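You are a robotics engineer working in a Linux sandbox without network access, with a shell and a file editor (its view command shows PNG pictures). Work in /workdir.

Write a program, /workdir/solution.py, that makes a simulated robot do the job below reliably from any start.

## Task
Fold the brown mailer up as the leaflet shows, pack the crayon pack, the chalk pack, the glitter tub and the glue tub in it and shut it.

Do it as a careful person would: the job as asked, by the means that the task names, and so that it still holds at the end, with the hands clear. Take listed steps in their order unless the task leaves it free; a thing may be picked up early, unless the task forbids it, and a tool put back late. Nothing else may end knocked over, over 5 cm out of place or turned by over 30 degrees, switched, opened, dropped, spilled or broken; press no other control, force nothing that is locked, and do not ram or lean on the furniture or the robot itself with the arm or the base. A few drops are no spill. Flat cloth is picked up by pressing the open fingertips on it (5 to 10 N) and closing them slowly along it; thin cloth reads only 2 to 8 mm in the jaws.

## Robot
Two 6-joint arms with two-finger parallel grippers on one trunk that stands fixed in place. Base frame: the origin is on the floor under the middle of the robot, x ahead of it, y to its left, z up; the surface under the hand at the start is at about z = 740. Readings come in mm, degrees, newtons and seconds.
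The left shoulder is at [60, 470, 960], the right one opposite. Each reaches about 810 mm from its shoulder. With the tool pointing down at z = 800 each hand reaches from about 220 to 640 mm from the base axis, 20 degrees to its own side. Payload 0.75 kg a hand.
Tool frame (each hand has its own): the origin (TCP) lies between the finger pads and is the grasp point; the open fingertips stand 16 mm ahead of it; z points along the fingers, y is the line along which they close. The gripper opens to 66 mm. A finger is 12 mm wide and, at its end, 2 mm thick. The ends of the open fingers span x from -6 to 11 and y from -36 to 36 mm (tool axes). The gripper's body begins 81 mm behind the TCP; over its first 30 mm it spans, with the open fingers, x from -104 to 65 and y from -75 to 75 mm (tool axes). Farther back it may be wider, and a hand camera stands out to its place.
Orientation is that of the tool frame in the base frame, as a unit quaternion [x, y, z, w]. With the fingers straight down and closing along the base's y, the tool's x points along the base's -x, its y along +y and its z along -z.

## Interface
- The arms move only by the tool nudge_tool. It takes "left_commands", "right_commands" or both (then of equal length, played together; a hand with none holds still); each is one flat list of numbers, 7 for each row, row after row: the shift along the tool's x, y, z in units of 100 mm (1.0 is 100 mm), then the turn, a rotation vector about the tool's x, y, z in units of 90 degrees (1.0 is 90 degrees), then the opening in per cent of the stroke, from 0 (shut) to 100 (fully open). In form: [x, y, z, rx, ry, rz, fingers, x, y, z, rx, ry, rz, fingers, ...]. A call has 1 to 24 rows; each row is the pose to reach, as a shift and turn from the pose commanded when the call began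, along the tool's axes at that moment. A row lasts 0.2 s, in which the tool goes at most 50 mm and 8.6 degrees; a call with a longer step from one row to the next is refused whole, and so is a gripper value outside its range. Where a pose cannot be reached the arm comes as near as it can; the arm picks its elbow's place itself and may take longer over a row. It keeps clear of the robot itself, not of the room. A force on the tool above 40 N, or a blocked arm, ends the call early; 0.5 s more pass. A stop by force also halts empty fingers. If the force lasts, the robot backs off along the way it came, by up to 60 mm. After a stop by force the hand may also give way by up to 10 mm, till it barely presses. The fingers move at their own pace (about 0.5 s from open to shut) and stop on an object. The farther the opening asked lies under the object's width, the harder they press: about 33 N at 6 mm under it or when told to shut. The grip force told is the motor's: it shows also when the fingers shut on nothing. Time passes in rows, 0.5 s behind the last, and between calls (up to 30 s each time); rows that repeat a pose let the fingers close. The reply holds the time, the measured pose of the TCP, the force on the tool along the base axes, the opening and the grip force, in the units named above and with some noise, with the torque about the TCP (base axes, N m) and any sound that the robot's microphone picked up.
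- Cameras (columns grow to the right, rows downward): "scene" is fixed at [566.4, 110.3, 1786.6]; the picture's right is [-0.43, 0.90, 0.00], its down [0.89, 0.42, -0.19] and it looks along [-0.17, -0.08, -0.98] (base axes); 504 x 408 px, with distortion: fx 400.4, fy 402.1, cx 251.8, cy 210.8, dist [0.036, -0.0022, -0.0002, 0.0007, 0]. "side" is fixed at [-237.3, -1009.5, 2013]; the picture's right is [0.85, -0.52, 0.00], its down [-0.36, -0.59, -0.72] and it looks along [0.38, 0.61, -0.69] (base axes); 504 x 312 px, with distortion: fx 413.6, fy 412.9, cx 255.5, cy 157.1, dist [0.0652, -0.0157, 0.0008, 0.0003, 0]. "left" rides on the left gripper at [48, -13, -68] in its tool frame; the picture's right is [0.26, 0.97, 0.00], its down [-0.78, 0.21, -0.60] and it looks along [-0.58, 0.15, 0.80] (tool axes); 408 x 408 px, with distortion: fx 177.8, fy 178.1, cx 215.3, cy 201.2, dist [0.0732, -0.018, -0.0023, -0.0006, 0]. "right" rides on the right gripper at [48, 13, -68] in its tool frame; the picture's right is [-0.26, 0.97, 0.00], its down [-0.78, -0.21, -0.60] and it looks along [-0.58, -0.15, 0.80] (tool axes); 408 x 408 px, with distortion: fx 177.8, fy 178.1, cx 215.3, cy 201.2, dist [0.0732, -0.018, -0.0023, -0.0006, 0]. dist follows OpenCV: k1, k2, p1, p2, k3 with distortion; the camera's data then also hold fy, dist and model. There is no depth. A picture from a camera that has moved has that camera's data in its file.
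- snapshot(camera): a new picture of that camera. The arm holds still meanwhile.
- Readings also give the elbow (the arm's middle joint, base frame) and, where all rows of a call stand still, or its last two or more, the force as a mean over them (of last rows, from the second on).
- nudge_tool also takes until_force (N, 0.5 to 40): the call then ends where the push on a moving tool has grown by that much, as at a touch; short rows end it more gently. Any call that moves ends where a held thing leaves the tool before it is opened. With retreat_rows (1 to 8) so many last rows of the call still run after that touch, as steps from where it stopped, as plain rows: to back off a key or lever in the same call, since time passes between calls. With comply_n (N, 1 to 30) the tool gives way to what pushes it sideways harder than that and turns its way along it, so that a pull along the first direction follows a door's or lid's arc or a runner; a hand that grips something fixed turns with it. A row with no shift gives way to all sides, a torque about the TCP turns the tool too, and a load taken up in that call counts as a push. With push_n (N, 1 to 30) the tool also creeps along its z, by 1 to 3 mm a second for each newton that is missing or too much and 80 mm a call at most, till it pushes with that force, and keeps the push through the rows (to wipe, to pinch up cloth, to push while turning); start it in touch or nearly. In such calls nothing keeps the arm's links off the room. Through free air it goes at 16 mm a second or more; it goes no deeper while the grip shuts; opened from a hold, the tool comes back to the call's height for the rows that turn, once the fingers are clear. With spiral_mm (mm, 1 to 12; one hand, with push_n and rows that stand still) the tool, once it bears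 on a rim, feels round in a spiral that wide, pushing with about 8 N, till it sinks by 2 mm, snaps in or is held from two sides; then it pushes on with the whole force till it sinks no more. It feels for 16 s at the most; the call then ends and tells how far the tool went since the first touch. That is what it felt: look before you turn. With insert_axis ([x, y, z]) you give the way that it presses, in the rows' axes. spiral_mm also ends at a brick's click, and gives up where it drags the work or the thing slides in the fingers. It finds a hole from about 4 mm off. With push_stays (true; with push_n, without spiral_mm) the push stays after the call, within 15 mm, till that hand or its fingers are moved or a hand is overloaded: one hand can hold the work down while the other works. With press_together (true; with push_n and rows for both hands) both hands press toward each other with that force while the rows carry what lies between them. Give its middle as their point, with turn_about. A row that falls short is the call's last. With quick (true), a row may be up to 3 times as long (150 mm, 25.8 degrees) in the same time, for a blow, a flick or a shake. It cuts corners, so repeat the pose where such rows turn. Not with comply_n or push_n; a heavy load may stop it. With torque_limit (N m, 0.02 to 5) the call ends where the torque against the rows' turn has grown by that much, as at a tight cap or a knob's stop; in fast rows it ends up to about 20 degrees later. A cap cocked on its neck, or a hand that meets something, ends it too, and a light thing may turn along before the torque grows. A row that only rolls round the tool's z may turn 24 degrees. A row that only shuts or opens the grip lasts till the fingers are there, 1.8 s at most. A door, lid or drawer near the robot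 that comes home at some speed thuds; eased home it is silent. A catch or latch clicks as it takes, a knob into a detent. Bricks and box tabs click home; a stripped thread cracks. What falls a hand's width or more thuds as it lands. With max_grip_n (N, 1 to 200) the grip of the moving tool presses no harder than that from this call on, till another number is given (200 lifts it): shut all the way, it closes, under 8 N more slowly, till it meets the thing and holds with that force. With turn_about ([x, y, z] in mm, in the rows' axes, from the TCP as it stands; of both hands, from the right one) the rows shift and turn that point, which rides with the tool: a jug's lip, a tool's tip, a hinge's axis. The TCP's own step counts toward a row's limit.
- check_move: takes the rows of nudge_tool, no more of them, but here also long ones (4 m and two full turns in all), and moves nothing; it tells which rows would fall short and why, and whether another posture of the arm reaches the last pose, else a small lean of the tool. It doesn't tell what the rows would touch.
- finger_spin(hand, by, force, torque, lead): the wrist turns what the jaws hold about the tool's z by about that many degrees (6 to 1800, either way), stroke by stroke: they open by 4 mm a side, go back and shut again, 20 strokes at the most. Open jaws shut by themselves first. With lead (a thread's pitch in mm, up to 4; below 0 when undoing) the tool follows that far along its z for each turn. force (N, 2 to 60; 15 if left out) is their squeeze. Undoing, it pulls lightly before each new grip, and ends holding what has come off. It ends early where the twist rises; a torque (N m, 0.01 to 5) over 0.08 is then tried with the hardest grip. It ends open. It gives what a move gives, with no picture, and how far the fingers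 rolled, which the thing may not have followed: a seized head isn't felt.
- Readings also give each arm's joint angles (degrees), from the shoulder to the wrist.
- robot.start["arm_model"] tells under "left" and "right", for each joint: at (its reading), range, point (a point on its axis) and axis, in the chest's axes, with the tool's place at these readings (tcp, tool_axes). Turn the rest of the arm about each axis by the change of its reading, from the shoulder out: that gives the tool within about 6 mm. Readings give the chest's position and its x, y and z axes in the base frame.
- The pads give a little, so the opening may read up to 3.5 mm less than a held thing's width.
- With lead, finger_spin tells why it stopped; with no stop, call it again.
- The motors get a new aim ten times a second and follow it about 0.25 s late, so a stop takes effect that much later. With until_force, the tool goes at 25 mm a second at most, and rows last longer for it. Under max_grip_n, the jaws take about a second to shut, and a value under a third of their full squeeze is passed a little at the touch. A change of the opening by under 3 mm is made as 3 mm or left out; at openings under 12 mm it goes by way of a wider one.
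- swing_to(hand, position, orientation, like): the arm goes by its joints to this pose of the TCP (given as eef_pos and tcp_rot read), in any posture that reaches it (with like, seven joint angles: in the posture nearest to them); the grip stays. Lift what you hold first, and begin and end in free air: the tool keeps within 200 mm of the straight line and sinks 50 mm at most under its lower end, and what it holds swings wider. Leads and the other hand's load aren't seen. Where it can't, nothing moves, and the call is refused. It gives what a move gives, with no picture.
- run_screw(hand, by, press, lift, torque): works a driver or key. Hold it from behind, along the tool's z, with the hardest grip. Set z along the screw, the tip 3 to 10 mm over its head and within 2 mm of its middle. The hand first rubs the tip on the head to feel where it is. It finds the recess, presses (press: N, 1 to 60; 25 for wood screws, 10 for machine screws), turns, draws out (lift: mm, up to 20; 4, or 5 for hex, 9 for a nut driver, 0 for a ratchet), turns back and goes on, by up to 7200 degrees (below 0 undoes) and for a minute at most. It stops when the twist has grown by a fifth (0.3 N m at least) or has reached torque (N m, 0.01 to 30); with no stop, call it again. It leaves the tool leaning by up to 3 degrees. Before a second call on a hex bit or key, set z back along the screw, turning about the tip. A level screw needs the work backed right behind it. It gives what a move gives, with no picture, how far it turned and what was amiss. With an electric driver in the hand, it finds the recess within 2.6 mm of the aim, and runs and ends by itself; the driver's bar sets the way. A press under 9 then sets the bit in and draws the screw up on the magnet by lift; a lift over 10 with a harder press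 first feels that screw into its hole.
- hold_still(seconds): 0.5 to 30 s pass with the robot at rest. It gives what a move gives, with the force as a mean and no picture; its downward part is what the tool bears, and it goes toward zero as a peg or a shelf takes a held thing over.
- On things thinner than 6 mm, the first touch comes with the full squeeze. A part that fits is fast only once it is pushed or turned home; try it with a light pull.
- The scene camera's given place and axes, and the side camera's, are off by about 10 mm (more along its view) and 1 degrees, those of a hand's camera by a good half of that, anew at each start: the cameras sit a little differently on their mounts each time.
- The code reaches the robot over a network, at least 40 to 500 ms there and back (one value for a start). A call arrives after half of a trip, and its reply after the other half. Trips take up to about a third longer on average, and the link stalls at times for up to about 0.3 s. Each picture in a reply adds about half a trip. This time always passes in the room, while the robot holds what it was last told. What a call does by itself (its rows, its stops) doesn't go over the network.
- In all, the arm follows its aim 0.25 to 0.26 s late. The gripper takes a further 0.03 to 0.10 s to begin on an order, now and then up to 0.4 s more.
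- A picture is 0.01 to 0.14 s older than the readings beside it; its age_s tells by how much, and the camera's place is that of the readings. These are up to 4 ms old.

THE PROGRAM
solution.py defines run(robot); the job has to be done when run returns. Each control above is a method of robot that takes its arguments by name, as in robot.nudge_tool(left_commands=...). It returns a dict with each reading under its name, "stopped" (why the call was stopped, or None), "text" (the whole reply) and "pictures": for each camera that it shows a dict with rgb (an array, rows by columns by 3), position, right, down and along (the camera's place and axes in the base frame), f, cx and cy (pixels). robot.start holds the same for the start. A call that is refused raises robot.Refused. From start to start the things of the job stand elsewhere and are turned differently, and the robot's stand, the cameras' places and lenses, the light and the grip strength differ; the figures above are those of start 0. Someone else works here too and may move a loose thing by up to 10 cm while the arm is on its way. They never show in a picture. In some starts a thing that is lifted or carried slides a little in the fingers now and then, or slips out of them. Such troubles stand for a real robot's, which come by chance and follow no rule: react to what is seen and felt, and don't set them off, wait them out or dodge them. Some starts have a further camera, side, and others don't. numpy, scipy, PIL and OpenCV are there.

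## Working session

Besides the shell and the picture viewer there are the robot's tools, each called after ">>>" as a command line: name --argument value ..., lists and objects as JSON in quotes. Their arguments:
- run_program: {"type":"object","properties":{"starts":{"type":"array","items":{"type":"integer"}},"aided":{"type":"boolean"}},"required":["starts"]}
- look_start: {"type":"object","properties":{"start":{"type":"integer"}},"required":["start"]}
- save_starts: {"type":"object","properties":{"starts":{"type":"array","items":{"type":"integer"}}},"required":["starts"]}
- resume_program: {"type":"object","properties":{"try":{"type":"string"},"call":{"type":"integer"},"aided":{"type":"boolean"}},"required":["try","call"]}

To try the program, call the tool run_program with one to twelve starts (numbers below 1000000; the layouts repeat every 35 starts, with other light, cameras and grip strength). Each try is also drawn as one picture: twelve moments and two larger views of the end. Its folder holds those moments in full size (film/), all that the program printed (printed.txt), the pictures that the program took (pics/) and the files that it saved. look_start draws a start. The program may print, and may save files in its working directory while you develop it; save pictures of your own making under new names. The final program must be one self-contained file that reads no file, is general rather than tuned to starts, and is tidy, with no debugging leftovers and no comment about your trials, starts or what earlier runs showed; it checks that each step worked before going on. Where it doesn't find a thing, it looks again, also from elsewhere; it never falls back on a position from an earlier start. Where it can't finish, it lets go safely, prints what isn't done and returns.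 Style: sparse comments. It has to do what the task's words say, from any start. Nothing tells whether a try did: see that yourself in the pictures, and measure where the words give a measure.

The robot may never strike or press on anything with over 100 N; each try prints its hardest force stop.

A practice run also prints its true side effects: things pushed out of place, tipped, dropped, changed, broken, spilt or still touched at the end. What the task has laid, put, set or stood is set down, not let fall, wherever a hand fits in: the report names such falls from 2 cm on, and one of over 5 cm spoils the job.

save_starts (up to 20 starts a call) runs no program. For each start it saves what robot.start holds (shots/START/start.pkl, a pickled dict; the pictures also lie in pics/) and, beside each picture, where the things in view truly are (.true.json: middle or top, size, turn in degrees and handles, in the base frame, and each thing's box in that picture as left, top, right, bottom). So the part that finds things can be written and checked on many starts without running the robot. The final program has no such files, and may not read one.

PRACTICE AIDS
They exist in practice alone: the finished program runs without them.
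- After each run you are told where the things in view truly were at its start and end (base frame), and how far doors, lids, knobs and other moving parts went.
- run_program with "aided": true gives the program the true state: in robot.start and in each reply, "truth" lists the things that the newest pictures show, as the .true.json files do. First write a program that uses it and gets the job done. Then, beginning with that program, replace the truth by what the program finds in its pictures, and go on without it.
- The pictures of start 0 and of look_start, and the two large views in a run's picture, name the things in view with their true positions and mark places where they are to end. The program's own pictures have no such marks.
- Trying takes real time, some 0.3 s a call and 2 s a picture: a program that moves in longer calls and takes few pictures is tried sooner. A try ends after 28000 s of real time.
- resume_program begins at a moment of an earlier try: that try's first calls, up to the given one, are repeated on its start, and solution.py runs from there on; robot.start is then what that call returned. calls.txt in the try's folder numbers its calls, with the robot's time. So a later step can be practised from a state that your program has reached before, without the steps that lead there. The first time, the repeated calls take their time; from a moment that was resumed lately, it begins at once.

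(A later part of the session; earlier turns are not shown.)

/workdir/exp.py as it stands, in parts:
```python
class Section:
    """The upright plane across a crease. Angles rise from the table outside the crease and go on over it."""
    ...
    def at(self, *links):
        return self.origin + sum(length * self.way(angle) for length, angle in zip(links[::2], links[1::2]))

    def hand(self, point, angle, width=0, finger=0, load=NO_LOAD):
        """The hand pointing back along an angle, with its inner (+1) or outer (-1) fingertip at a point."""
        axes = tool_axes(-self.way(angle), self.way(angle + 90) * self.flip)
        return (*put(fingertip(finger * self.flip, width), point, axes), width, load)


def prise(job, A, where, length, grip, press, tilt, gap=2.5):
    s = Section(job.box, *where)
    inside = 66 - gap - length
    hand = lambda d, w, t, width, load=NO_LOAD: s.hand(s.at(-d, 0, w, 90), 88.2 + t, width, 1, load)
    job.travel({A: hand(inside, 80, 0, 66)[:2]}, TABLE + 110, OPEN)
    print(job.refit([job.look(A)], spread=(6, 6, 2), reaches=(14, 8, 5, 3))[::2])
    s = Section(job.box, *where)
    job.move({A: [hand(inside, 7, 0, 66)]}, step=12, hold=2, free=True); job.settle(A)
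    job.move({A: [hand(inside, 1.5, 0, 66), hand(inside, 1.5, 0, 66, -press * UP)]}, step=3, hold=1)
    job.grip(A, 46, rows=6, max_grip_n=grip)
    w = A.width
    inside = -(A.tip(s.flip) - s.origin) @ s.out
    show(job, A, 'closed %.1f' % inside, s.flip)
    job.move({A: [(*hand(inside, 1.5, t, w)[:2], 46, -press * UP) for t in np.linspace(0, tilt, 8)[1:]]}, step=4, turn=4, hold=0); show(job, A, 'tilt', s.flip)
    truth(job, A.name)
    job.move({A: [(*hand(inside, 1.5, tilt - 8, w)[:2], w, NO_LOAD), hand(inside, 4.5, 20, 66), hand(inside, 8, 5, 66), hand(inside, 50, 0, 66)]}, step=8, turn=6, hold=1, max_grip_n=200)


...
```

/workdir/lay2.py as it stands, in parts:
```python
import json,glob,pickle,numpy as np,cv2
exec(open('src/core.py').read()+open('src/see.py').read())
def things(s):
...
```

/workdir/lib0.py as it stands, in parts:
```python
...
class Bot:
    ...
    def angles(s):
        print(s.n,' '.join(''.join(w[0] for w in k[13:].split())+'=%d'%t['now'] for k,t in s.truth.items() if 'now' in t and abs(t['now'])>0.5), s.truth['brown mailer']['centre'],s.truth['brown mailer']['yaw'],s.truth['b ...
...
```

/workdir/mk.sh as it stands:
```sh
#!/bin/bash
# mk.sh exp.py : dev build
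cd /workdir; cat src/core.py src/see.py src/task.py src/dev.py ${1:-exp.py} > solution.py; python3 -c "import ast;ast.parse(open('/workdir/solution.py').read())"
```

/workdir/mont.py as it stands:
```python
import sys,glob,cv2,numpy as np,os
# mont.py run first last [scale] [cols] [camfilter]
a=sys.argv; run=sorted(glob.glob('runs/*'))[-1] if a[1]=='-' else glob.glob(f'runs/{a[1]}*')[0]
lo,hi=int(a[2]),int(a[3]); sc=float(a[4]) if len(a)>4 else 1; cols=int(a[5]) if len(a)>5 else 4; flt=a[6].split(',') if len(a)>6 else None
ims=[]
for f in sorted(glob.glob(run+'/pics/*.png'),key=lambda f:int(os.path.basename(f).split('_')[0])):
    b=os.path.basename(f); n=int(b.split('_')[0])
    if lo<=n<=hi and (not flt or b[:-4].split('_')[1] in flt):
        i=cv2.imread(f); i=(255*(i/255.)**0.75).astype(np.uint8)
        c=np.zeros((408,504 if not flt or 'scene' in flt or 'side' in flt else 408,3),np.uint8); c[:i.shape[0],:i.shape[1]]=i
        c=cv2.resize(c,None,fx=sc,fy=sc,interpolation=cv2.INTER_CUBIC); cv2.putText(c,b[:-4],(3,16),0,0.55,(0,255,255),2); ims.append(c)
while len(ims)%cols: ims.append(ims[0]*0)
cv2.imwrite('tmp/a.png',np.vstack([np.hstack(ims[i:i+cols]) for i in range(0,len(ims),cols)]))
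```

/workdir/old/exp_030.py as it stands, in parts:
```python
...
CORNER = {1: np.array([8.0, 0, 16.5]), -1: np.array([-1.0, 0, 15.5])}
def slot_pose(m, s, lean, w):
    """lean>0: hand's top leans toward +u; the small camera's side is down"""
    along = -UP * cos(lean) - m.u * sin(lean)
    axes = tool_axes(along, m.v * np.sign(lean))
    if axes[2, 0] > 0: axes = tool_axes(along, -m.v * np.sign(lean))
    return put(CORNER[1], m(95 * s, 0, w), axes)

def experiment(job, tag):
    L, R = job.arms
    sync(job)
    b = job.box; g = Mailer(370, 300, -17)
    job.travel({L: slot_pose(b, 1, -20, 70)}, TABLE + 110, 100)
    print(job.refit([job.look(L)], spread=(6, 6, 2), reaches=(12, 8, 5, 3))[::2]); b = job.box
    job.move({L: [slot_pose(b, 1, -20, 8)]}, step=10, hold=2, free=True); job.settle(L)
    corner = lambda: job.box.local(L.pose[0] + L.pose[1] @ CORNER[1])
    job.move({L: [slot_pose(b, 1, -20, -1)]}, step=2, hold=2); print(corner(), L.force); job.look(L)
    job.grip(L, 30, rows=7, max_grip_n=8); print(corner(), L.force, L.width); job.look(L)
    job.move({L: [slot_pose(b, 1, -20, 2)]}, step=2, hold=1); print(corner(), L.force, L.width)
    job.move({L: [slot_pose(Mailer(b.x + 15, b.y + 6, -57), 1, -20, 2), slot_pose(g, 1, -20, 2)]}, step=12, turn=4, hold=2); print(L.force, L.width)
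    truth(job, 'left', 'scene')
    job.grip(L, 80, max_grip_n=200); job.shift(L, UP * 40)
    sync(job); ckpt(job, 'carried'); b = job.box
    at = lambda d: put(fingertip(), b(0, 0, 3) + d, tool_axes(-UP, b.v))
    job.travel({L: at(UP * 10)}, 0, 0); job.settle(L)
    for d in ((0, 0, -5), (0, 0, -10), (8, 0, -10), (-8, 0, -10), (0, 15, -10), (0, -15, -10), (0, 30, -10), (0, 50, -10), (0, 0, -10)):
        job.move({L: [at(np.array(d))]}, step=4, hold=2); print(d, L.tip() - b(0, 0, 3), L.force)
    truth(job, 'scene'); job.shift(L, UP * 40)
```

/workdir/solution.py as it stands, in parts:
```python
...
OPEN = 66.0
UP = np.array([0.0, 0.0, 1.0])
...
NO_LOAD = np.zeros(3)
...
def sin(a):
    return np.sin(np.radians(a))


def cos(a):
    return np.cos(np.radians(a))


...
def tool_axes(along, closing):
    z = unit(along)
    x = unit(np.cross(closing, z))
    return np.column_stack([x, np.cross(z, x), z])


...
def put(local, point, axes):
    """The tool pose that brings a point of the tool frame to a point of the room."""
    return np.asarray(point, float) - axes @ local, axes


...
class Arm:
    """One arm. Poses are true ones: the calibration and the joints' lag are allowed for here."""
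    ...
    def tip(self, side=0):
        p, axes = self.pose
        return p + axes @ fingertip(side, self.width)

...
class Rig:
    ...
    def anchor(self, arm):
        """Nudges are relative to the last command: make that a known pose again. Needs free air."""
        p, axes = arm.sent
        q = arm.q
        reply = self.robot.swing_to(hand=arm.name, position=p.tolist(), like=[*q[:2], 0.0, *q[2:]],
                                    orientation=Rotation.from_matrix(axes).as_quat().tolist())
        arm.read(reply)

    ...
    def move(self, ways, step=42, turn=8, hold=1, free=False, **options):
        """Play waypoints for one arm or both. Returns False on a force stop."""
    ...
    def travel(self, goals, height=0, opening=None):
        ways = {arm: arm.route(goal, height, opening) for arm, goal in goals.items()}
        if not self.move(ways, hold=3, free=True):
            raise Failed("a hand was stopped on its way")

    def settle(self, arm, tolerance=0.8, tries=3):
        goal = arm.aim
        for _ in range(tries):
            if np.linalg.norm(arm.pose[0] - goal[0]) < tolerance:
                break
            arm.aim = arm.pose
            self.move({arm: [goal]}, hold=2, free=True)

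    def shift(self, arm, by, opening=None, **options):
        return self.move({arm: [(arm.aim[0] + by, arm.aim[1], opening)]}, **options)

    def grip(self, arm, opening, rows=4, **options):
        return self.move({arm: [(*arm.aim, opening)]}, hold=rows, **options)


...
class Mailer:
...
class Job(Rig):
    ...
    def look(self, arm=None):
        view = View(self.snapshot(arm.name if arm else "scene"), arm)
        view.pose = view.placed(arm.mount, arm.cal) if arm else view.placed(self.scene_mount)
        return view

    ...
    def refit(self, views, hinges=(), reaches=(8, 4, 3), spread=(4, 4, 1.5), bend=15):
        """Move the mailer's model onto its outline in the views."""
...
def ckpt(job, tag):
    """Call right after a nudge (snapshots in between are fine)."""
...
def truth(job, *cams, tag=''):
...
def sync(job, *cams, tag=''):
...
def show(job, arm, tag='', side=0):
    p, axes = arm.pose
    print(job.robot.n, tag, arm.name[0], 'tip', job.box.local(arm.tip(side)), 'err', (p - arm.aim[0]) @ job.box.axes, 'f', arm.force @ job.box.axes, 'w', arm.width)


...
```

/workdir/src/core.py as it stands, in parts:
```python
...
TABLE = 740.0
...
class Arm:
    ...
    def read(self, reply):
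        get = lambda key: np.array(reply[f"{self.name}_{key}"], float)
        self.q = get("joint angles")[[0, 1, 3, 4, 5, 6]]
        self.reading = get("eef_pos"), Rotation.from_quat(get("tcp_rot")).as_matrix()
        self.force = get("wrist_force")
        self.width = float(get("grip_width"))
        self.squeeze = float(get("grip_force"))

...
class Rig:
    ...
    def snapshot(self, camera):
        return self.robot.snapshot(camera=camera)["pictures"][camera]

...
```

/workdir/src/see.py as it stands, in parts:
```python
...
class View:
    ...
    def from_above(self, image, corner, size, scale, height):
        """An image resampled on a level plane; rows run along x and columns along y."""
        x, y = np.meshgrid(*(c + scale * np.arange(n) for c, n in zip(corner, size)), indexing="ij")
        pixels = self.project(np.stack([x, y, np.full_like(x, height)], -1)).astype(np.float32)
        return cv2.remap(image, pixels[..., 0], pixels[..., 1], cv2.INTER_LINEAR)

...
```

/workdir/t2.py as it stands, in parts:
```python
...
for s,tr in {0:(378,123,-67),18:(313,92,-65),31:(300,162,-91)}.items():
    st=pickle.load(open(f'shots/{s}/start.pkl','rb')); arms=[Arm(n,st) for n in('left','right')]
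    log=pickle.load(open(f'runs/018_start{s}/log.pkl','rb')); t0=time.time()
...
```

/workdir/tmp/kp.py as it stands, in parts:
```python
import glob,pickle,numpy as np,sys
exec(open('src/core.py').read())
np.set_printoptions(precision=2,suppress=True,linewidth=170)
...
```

```bash
cd /workdir && python3 mont.py 031 98 110 0.8 4
```

```text
(no output)
```

View /workdir/tmp/a.png

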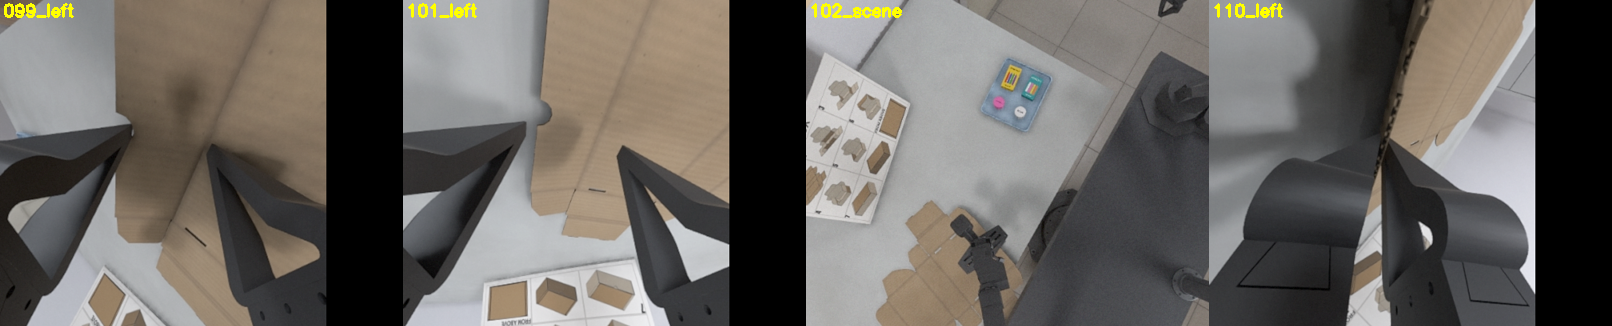

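```bash
cd /workdir && ls runs/031_start27/pics/*.png | xargs -n1 basename | tr '\n' ' '; python3 mont.py 031 122 150 0.7 3
```

```text
088_scene.png 090_left.png 099_left.png 101_left.png 102_scene.png 110_left.png 112_left.png 115_left.png 117_left.png 119_left.png 123_left.png 124_scene.png 127_left.png 137_left.png 139_left.png 140_scene.png 
```

View /workdir/tmp/a.png

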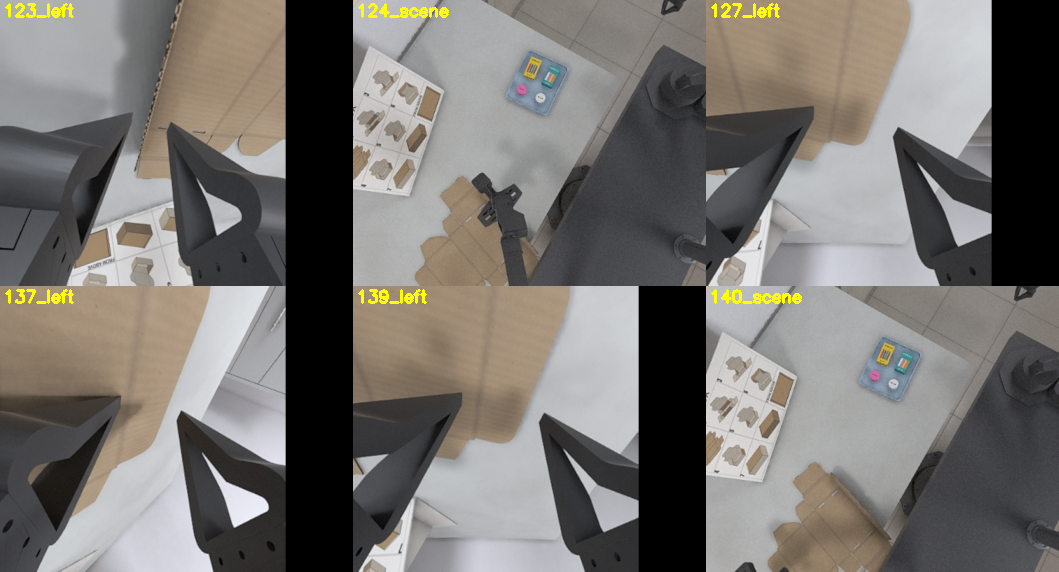

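```bash
cd /workdir
cat > tmp/tab.py <<'E'
import pickle,sys
exec(open('src/core.py').read()+open('src/see.py').read())
ims=[]
for s in range(35):
    st=pickle.load(open(f'shots/{s}/start.pkl','rb'))
    if 'side' not in st['pictures']: continue
    v=View(st['pictures']['side'])
    im=v.from_above(v.rgb,(0,-600),(130,230),7.0,TABLE)[::-1,::-1,::-1].copy()
    for y in (400,600,800): cv2.line(im,(229-int((y+600)/7),0),(229-int((y+600)/7),129),(0,0,255),1)
    for x in (200,600): cv2.line(im,(0,129-int(x/7)),(229,129-int(x/7)),(0,255,0),1)
    cv2.putText(im,str(s),(200,15),0,0.5,(0,255,255),2); ims.append(im)
print(len(ims))
while len(ims)%6: ims.append(ims[0]*0)
cv2.imwrite('tmp/a.png',np.vstack([np.hstack(ims[i:i+6]) for i in range(0,len(ims),6)]))
E
python3 tmp/tab.py
```

```text
35
```

View /workdir/tmp/a.png

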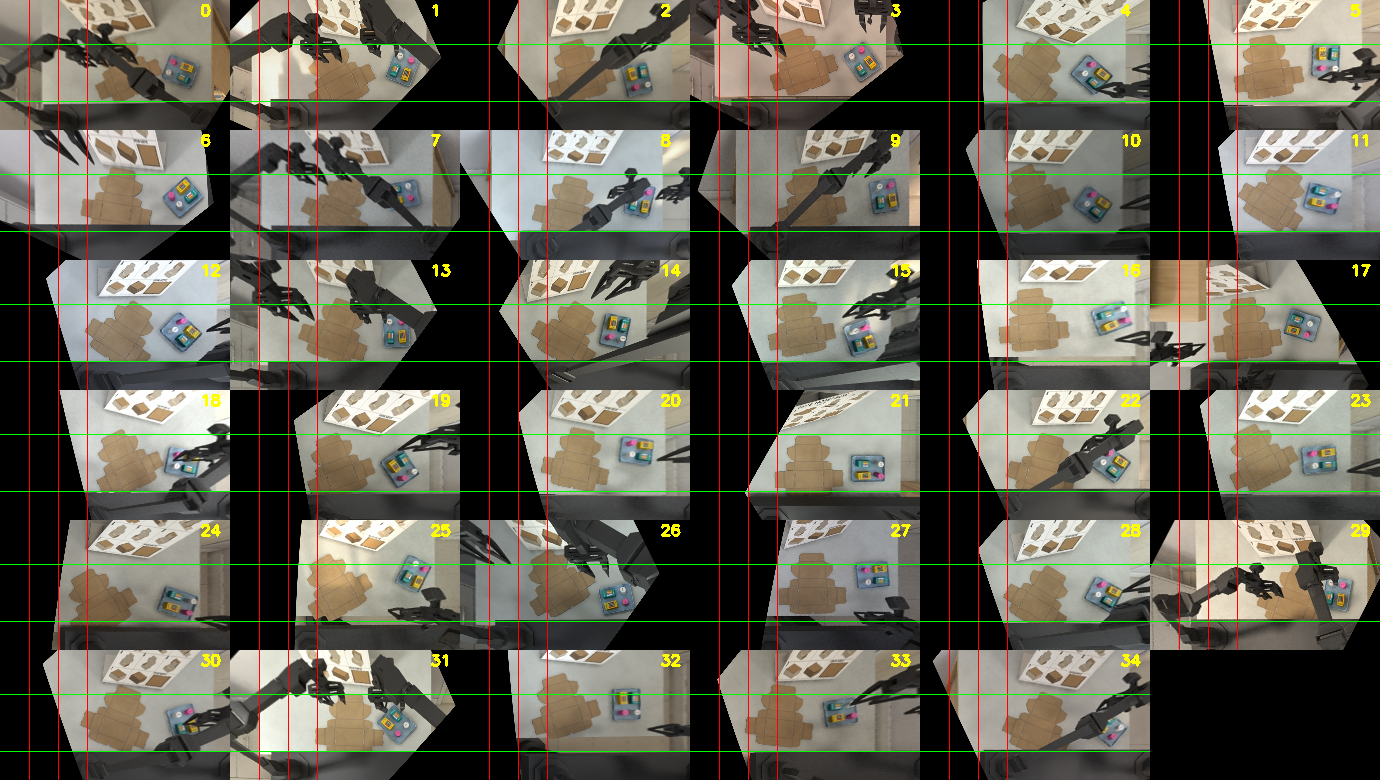

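```bash
cd /workdir
cp exp.py old/exp_031.py
python3 - <<'E'
s=open('exp.py').read()
s=s[:s.index('def prise')]
s=s.replace('''    def hand(self''','''    def push(self, down, inward=0):
        return -down * UP - inward * self.out

    def hand(self''')
s+='''
def slot_pose(m, s, lean, w):
    along = -UP * cos(lean) - m.u * sin(lean)
    axes = tool_axes(along, m.v)
    if axes[2, 0] > 0: axes = tool_axes(along, -m.v)
    return put(np.array([8.0, 0, 16.5]), m(95 * s, 0, w), axes)


def carry(job, A, x, y, yaw):
    b = job.box
    places = lambda b: [Mailer(b.x + (x - b.x) * t, b.y + (y - b.y) * t, b.yaw + (yaw - b.yaw) * t, b.angles) for t in np.linspace(0, 1, 7)]
    room, s, lean = max((A.room([slot_pose(m, s, lean, 2) for m in places(b)]), s, lean) for s in (1, -1) for lean in (20, -20))
    job.travel({A: slot_pose(b, s, lean, 70)}, TABLE + 130, OPEN)
    print('carry', room, s, lean, job.refit([job.look(A)], spread=(6, 6, 2), reaches=(12, 8, 5, 3))[::2]); b = job.box
    job.move({A: [slot_pose(b, s, lean, 8)]}, step=14, hold=2, free=True); job.settle(A)
    job.move({A: [(*slot_pose(b, s, lean, 0.5), OPEN, -4 * UP)]}, step=3, hold=1)
    job.grip(A, 20, rows=7, max_grip_n=8)
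    job.move({A: [(*slot_pose(m, s, lean, 1.5), None, NO_LOAD) for m in places(b)]}, step=20, turn=6, hold=2); w = A.width
    job.grip(A, 46, rows=3, max_grip_n=200); job.shift(A, UP * 70)
    sync(job, 'left', 'scene', tag='carried w %.1f' % w)


def prise(job, A, where, length, grip, tilt, gap=2.5):
    s = Section(job.box, *where)
    inside = 66 - gap - length
    hand = lambda d, w, t, width, load=NO_LOAD: s.hand(s.at(-d, 0, w, 90), 88 + t, width, 1, load)
    job.travel({A: hand(inside, 80, 0, 66)[:2]}, TABLE + 110, OPEN)
    print(job.refit([job.look(A)], spread=(6, 6, 2), reaches=(14, 8, 5, 3))[::2])
    s = Section(job.box, *where)
    down = 11 + 0.95 * grip
    load = s.push(down, 0.32 * down)
    job.move({A: [hand(inside, 7, 0, 66)]}, step=14, hold=2, free=True); job.settle(A)
    job.move({A: [hand(inside, 1.5, 0, 66), hand(inside, 1.5, 0, 66, s.push(down, 0.2 * down))]}, step=3, hold=1)
    job.grip(A, 42, rows=6, max_grip_n=grip)
    w = A.width
    inside = -(A.tip(s.flip) - s.origin) @ s.out
    show(job, A, 'closed %.1f' % inside, s.flip)
    job.move({A: [(*hand(inside, 1.5, t, w)[:2], 42, load) for t in np.linspace(0, tilt, 8)[1:]]}, step=4, turn=4, hold=0); show(job, A, 'tilt', s.flip)
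    truth(job, A.name)
    job.move({A: [(*hand(inside, 1.5, tilt - 10, w)[:2], 66, s.push(8)), hand(inside, 1.5, 25, 66), hand(inside, 8, 15, 66), hand(inside, 70, 0, 66)]}, step=12, turn=6, hold=1, max_grip_n=200)


def scoop(job, A, where, angle, length):
    s = Section(job.box, *where)
    depth = length * sin(angle) - 3.5
    low = lambda d, w: s.hand(s.at(length * cos(angle) - d, 0, w, 90), 44, 30, -1)
    job.travel({A: low(-10, 10)[:2]}, TABLE + 90, 30); job.settle(A)
    job.move({A: [low(-6, 0.5), low(depth, 0.5)]}, step=6, hold=1)
    r = length - 1.4 * depth - 2
    job.move({A: [(*s.hand(s.at(r, angle + 8), 44, 12)[:2], 12), s.hand(s.at(r, 40), 44, 0)]}, step=3, hold=3, max_grip_n=200)
    return s, r


def swing(s, r, a0, a1, stiffness):
    way = []
    for a in np.linspace(a0, a1, int(abs(a1 - a0) / 7) + 2):
        down = stiffness * np.interp(a, (40, 65, 90, 180), (0.2, 0.35, 1, 1))
        way.append(s.hand(s.at(r, a), a + 3, 0, 0, s.push(down, 0.28 * down)))
    return way


def preset(job, A, name, where, length, k):
    prise(job, A, where, length, 5 + 750 * k, 50)
    sync(job, 'left', 'scene', tag='set')
    s, r = scoop(job, A, where, job.box.angles[name], length)
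    job.move({A: swing(s, r, 42, 142, 1100 * k)}, hold=0); show(job, A, 'r %.0f' % r); truth(job, A.name)
    on = lambda a, t, width, rr=r: s.hand(s.at(rr, a, 1.5, a - 90), t, width, -1, s.push(1000 * k * (0.4 * a + 9) / rr * -cos(a), 2))
    job.move({A: [on(146, 140, 12), on(150, 125, 18), on(155, 105, 36), on(160, 92, 45)]}, step=4, turn=6, hold=0); show(job, A, 'opened', -s.flip); truth(job, A.name)
    job.move({A: [on(a, 92, 45) for a in (168, 176)]}, step=3, hold=2); show(job, A, 'pressed', -s.flip); truth(job, A.name)
    job.move({A: [s.hand(s.at(r, 150), 92, 66, -1), s.hand(s.at(r + 8, 115), 92, 66, -1), s.hand(s.at(75, 85), 92, 66, -1)]}, step=14, hold=1)
    sync(job, 'left', 'scene', tag='set')


def experiment(job, tag):
    L, R = job.arms
    job.anchor(L)
    sync(job)
    carry(job, L, 310, 330, -62)
    for s in (1, -1):
        preset(job, L, ('wing', s), (92 * s, 198, (s, 0)), 52.3, 0.0066)
    ckpt(job, 'wings')
    carry(job, L, 360, 300, -17)
    preset(job, L, 'tuck', (0, 244.3, (0, 1)), 54.4, 0.0104)
    ckpt(job, 'tuck')
'''
open('exp.py','w').write(s)
E
./mk.sh; cat > tmp/chk.py <<'E'
import pickle
exec(open('solution.py').read())
L=Arm('left',pickle.load(open('shots/0/start.pkl','rb')))
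for b,where in ((Mailer(310,330,-62),(92,198,(1,0))),(Mailer(310,330,-62),(-92,198,(-1,0))),(Mailer(360,300,-17),(0,244.3,(0,1)))):
    s=Section(b,*where); print(s.flip,[round(L.room([s.hand(s.at(r,t),a)])) for r,t,a in ((62,5,44),(35,90,93),(35,142,145))])
E
python3 tmp/chk.py
```

```text
1 [-1, 30, 29]
-1 [32, 40, 14]
-1 [14, 35, 32]
```

```bash
cd /workdir && cat src/core.py
```

```text
"""Fold a roll-end mailer, pack four things from the tray into it and shut it.

Lengths are in mm and angles in degrees. The mailer's frame has u to its right,
v from its front wall toward the lid and w up.
"""
import cv2
import numpy as np
from scipy.ndimage import map_coordinates
from scipy.spatial.transform import Rotation

TABLE = 740.0
OPEN = 66.0
UP = np.array([0.0, 0.0, 1.0])
DOWN = np.diag([-1.0, 1.0, -1.0])
UPPER_ARM, FOREARM, HAND = 305.9, 300.0, 199.7
JOINT_LOW = np.array([-170, -100, 8, -170, 6, -171])
JOINT_HIGH = np.array([170, 68.5, 174, 170, 124, 171])
FRICTION_LAG = np.array([0.1, 0.62, 0.4, 0.1, 0.1, 0.1])
JOINT_STIFFNESS = np.array([69, 265, 260, 60, 115, 60.0])
NO_LOAD = np.zeros(3)
BODY = np.array([(x, s * y, z) for s in (1, -1) for x, y, z in (
    (28, 75, -78), (-28, 75, -78), (28, 75, -110), (-28, 75, -110), (68, 25, -68), (68, 25, -95),
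    (-125, 22, -97), (-125, 22, -150), (-60, 22, -150), (35, 30, -200), (-35, 30, -200))], float)


class Failed(Exception):
    pass


# ---------------------------------------------------------------- geometry

def unit(v):
    v = np.asarray(v, float)
    return v / np.linalg.norm(v)


def sin(a):
    return np.sin(np.radians(a))


def cos(a):
    return np.cos(np.radians(a))


def heading(v):
    return np.degrees(np.arctan2(v[1], v[0]))


def wrap(a, period=360):
    return (a + period / 2) % period - period / 2


def spin(vector):
    return cv2.Rodrigues(np.radians(np.asarray(vector, float)))[0]


def rot(axis, angle):
    return spin(unit(axis) * angle)


def turn_between(a, b):
    return Rotation.from_matrix(b @ a.T).as_rotvec(degrees=True)


def tool_axes(along, closing):
    z = unit(along)
    x = unit(np.cross(closing, z))
    return np.column_stack([x, np.cross(z, x), z])


def fingertip(side=0, width=0.0):
    """The end of one finger's pad (side +-1), or the point between both, in the tool frame."""
    return np.array([4.3, side * width / 2, 16.0])


def put(local, point, axes):
    """The tool pose that brings a point of the tool frame to a point of the room."""
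    return np.asarray(point, float) - axes @ local, axes


# ---------------------------------------------------------------- arms

class Arm:
    """One arm. Poses are true ones: the calibration and the joints' lag are allowed for here."""

    def __init__(self, name, reply):
        self.name = name
        self.sign = -1 if name == "left" else 1
        self.shoulder = np.array([60.0, -470.0 * self.sign, 960.0])
        self.cal = np.zeros(12)
        self.mount = np.zeros(6)
        self.lag = np.column_stack([FRICTION_LAG, np.zeros(6)])
        self.lag_cov = np.array([np.diag([0.25 * b, 0.3]) ** 2 for b in FRICTION_LAG])
        self.drag = np.zeros(6)
        self.opening = OPEN
        self.read(reply)
        self.restart()

    def read(self, reply):
        get = lambda key: np.array(reply[f"{self.name}_{key}"], float)
        self.q = get("joint angles")[[0, 1, 3, 4, 5, 6]]
        self.reading = get("eef_pos"), Rotation.from_quat(get("tcp_rot")).as_matrix()
        self.force = get("wrist_force")
        self.width = float(get("grip_width"))
        self.squeeze = float(get("grip_force"))

    def restart(self):
        self.sent, self.aim, self.load = self.reading, self.pose, NO_LOAD
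        self.drag[:] = 0
        self.lag[:, 1] = 0
        self.lag_cov[:, 1, 1] += 0.25

    @property
    def pose(self):
        return self.correct(self.q, *self.reading, self.cal)

    def tip(self, side=0):
        p, axes = self.pose
        return p + axes @ fingertip(side, self.width)

    def forward(self, q):
        out = np.array([cos(q[0]), self.sign * sin(q[0]), 0])
        upper = out * sin(q[1] + 11.3) + UP * cos(q[1] + 11.3)
        fore = out * sin(q[1] + q[2]) + UP * cos(q[1] + q[2])
        pitch = spin(self.sign * fore * q[3]) @ [-out[1], out[0], 0]
        z = spin(pitch * q[4]) @ fore
        y = spin(self.sign * z * q[5]) @ pitch
        return self.shoulder + UPPER_ARM * upper + FOREARM * fore + HAND * z, tool_axes(z, y)

    def inverse(self, p, axes):
        z = axes[:, 2]
        d = p - HAND * z - self.shoulder
        span = np.linalg.norm(d)
        if not 60 < span < 603:
            return None
        corner = lambda a, b: np.degrees(np.arccos((a * a + span * span - b * b) / (2 * a * span)))
        swept = lambda a, b, about: np.degrees(np.arctan2(np.cross(a, b) @ about, a @ b))
        out = unit([d[0], d[1], 0])
        slope = np.degrees(np.arccos(d[2] / span))
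        upper, lower = slope - corner(UPPER_ARM, FOREARM) - 11.3, slope + corner(FOREARM, UPPER_ARM)
        fore = out * sin(lower) + UP * cos(lower)
        pitch = unit(np.cross(fore, z))
        return np.array([self.sign * heading(d), upper, lower - upper,
                         swept(np.cross(UP, out), pitch, self.sign * fore), swept(fore, z, pitch),
                         swept(pitch, axes[:, 1], self.sign * z)])

    def correct(self, q, p, axes, cal):
        """Where a frame on the hand truly is, given where the motors read it."""
        (p0, a0), (p1, a1), base = self.forward(q), self.forward(q + cal[:6]), spin(cal[9:])
        change = a1 @ a0.T
        return self.shoulder + cal[6:9] + base @ (p1 + change @ (p - p0) - self.shoulder), base @ change @ axes

    def solve(self, p, axes, margin=0):
        base = spin(-self.cal[9:])
        q = self.inverse(self.shoulder + base @ (p - self.shoulder - self.cal[6:9]), base @ axes)
        if q is None:
            return None
        q -= self.cal[:6]
        return q if np.all((q > JOINT_LOW + margin) & (q < JOINT_HIGH - margin)) else None

    def room(self, poses):
        """How far the worst of these poses is from a joint's limit or the robot's plate; below 0 it won't do."""
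        worst = np.inf
        for p, axes, *_ in poses:
            q = self.solve(p, axes)
            if q is None:
                return -1
            body = p + BODY @ axes.T
            plate = np.maximum(body[:, 0] - 186, body[:, 2] - 842).min()
            worst = min(worst, (q - JOINT_LOW).min(), (JOINT_HIGH - q).min(), plate)
        return worst

    def loaded(self, p, axes, load, margin=-1.5):
        """The joints' aim that holds a pose while the fingertips push with a force."""
        q = self.solve(p, axes, margin)
        if q is None or not load.any():
            return q
        tips = np.array([a + b @ fingertip() for a, b in map(self.forward, q + np.vstack([np.zeros(6), 0.01 * np.eye(6)]))])
        levers = (tips[1:] - tips[0]) / 1000 / np.radians(0.01)
        return q + np.degrees(levers @ load / JOINT_STIFFNESS)

    def commands(self, rows):
        """The poses to command, each led by the joints' friction lag, so that the hand follows the rows."""
        last, drag, out = self.loaded(*self.aim, self.load, -5), self.drag, []
        for p, axes, opening, load in rows:
            q = self.loaded(p, axes, load)
            if q is None:
                raise Failed(f"the {self.name} hand cannot reach {np.round(p)}")
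            if last is not None:
                drag = np.clip(drag + (q - last) / 0.15, -1, 1)
            last = q
            out.append((*self.forward(q + self.lag[:, 0] * drag - self.lag[:, 1]), opening, drag))
        return out

    def learn_lag(self, travel):
        sent, reached = self.inverse(*self.sent), self.inverse(*self.reading)
        if sent is None or reached is None or np.abs(reached - sent).max() > 3:
            return
        for j, error in enumerate(reached - sent):
            cov, h = self.lag_cov[j], np.array([-self.drag[j], 1.0])
            cov[1, 1] += (0.05 + min(0.3, 0.0015 * travel)) ** 2
            gain = cov @ h / (h @ cov @ h + 0.1 ** 2)
            self.lag[j] += gain * (error - h @ self.lag[j])
            cov -= np.outer(gain, h @ cov)

    def polar(self, p, axes):
        d = p - HAND * axes[:, 2] - self.shoulder
        local = rot(UP, -heading(d)) @ axes
        across = np.cross(-UP, local[:, 2])
        size = max(np.linalg.norm(across), 1e-9)
        lean = across / size * np.degrees(np.arctan2(size, -local[2, 2]))
        twist = heading((spin(-lean) @ local @ DOWN)[:, 0])
        return np.array([heading(d), np.hypot(d[0], d[1]), p[2], lean[0], lean[1], twist])

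    def unpolar(self, c):
        axes = rot(UP, c[0]) @ spin([c[3], c[4], 0]) @ rot(UP, c[5]) @ DOWN
        rise, radius = c[2] - HAND * axes[2, 2] - self.shoulder[2], c[1]
        while True:
            p = self.shoulder + rot(UP, c[0]) @ [radius, 0, rise] + HAND * axes[:, 2]
            if radius < c[1] - 60 or self.solve(p, axes) is not None:
                return p, axes
            radius -= 3

    def route(self, goal, height=0, opening=None):
        """Waypoints up to a height, round the shoulder and down to the goal."""
        start, end = self.polar(*self.aim), self.polar(*goal)
        above = [np.r_[c[:2], max(c[2], height), c[3:]] for c in (start, end)]
        way = []
        for a, b in ((start, above[0]), above, (above[1], end)):
            shift = np.linalg.norm(self.unpolar(b)[0] - self.unpolar(a)[0])
            swing = abs(b[0] + b[5] - a[0] - a[5]) + np.linalg.norm(b[3:5] - a[3:5])
            n = int(np.ceil(max(shift / 36, swing / 7) - 0.01))
            way += [(*self.unpolar(a + (b - a) * i / n), opening, NO_LOAD) for i in range(1, n + 1)]
        return way[:-1] + [(*goal, opening, NO_LOAD)]


def subdivide(start, way, step, turn):
    """Rows along waypoints (position, axes[, opening[, load]]); what is left out or None stays as it was."""
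    p, axes, opening, load = start
    rows = []
    for waypoint in way:
        p1, axes1, opening1, load1 = (*waypoint, None, None)[:4]
        opening, load1 = opening if opening1 is None else opening1, load if load1 is None else load1
        swing = turn_between(axes, axes1)
        n = max(1, int(np.ceil(max(np.linalg.norm(p1 - p) / step, np.linalg.norm(swing) / turn,
                                   np.linalg.norm(load1 - load) / 5))))
        rows += [(p + (p1 - p) * t, spin(swing * t) @ axes, opening, load + (load1 - load) * t)
                 for t in np.arange(1, n + 1) / n]
        p, axes, load = p1, axes1, load1
    return rows


class Rig:
    def __init__(self, robot):
        self.robot = robot
        self.left, self.right = Arm("left", robot.start), Arm("right", robot.start)
        self.arms = self.left, self.right

    def nudge(self, **arguments):
        reply = self.robot.nudge_tool(**arguments)
        for arm in self.arms:
            arm.read(reply)
        return reply

    def anchor(self, arm):
        """Nudges are relative to the last command: make that a known pose again. Needs free air."""
        p, axes = arm.sent
        q = arm.q
        reply = self.robot.swing_to(hand=arm.name, position=p.tolist(), like=[*q[:2], 0.0, *q[2:]],
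                                    orientation=Rotation.from_matrix(axes).as_quat().tolist())
        arm.read(reply)

    def snapshot(self, camera):
        return self.robot.snapshot(camera=camera)["pictures"][camera]

    def move(self, ways, step=42, turn=8, hold=1, free=False, **options):
        """Play waypoints for one arm or both. Returns False on a force stop."""
        rows = {arm: subdivide((*arm.aim, arm.opening, arm.load), way, step, turn) for arm, way in ways.items()}
        orders = {arm: self.within_limits(arm, rows[arm]) for arm in rows}
        count = max(map(len, orders.values())) + hold
        for order in orders.values():
            order += order[-1:] * (count - len(order))
        origin = {arm: arm.aim[0] for arm in rows}
        size = int(np.ceil(count / np.ceil(count / 24)))
        for first in range(0, count, size):
            batch = {arm: order[first:first + size] for arm, order in orders.items()}
            reply = self.nudge(**{f"{arm.name}_commands": self.encode(arm, batch[arm]) for arm in batch}, **options)
            for arm, order in batch.items():
                arm.sent, arm.opening, arm.drag, arm.aim, arm.load = order[-1][:2], *order[-1][2:]
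            if reply["stopped"] or "approached as far as" in reply["text"]:
                for arm in batch:
                    arm.restart()
                return False
        if free:
            for arm in rows:
                arm.learn_lag(np.linalg.norm(arm.aim[0] - origin[arm]))
        return True

    @staticmethod
    def within_limits(arm, rows):
        last, out = (*arm.sent, arm.opening, NO_LOAD), []
        for row, (p, axes, opening, drag) in zip(rows, arm.commands(rows)):
            out += [(*piece[:3], drag, row[:2], row[3]) for piece in subdivide(last, [(p, axes, opening)], 49, 8.5)]
            last = p, axes, opening, NO_LOAD
        return out

    @staticmethod
    def encode(arm, order):
        p0, axes0 = arm.sent
        return [float(x) for p, axes, opening, *_ in order
                for x in (*axes0.T @ (p - p0) / 100, *axes0.T @ turn_between(axes0, axes) / 90, 100 * opening / OPEN)]

    def travel(self, goals, height=0, opening=None):
        ways = {arm: arm.route(goal, height, opening) for arm, goal in goals.items()}
        if not self.move(ways, hold=3, free=True):
            raise Failed("a hand was stopped on its way")

    def settle(self, arm, tolerance=0.8, tries=3):
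        goal = arm.aim
        for _ in range(tries):
            if np.linalg.norm(arm.pose[0] - goal[0]) < tolerance:
                break
            arm.aim = arm.pose
            self.move({arm: [goal]}, hold=2, free=True)

    def shift(self, arm, by, opening=None, **options):
        return self.move({arm: [(arm.aim[0] + by, arm.aim[1], opening)]}, **options)

    def grip(self, arm, opening, rows=4, **options):
        return self.move({arm: [(*arm.aim, opening)]}, hold=rows, **options)
```

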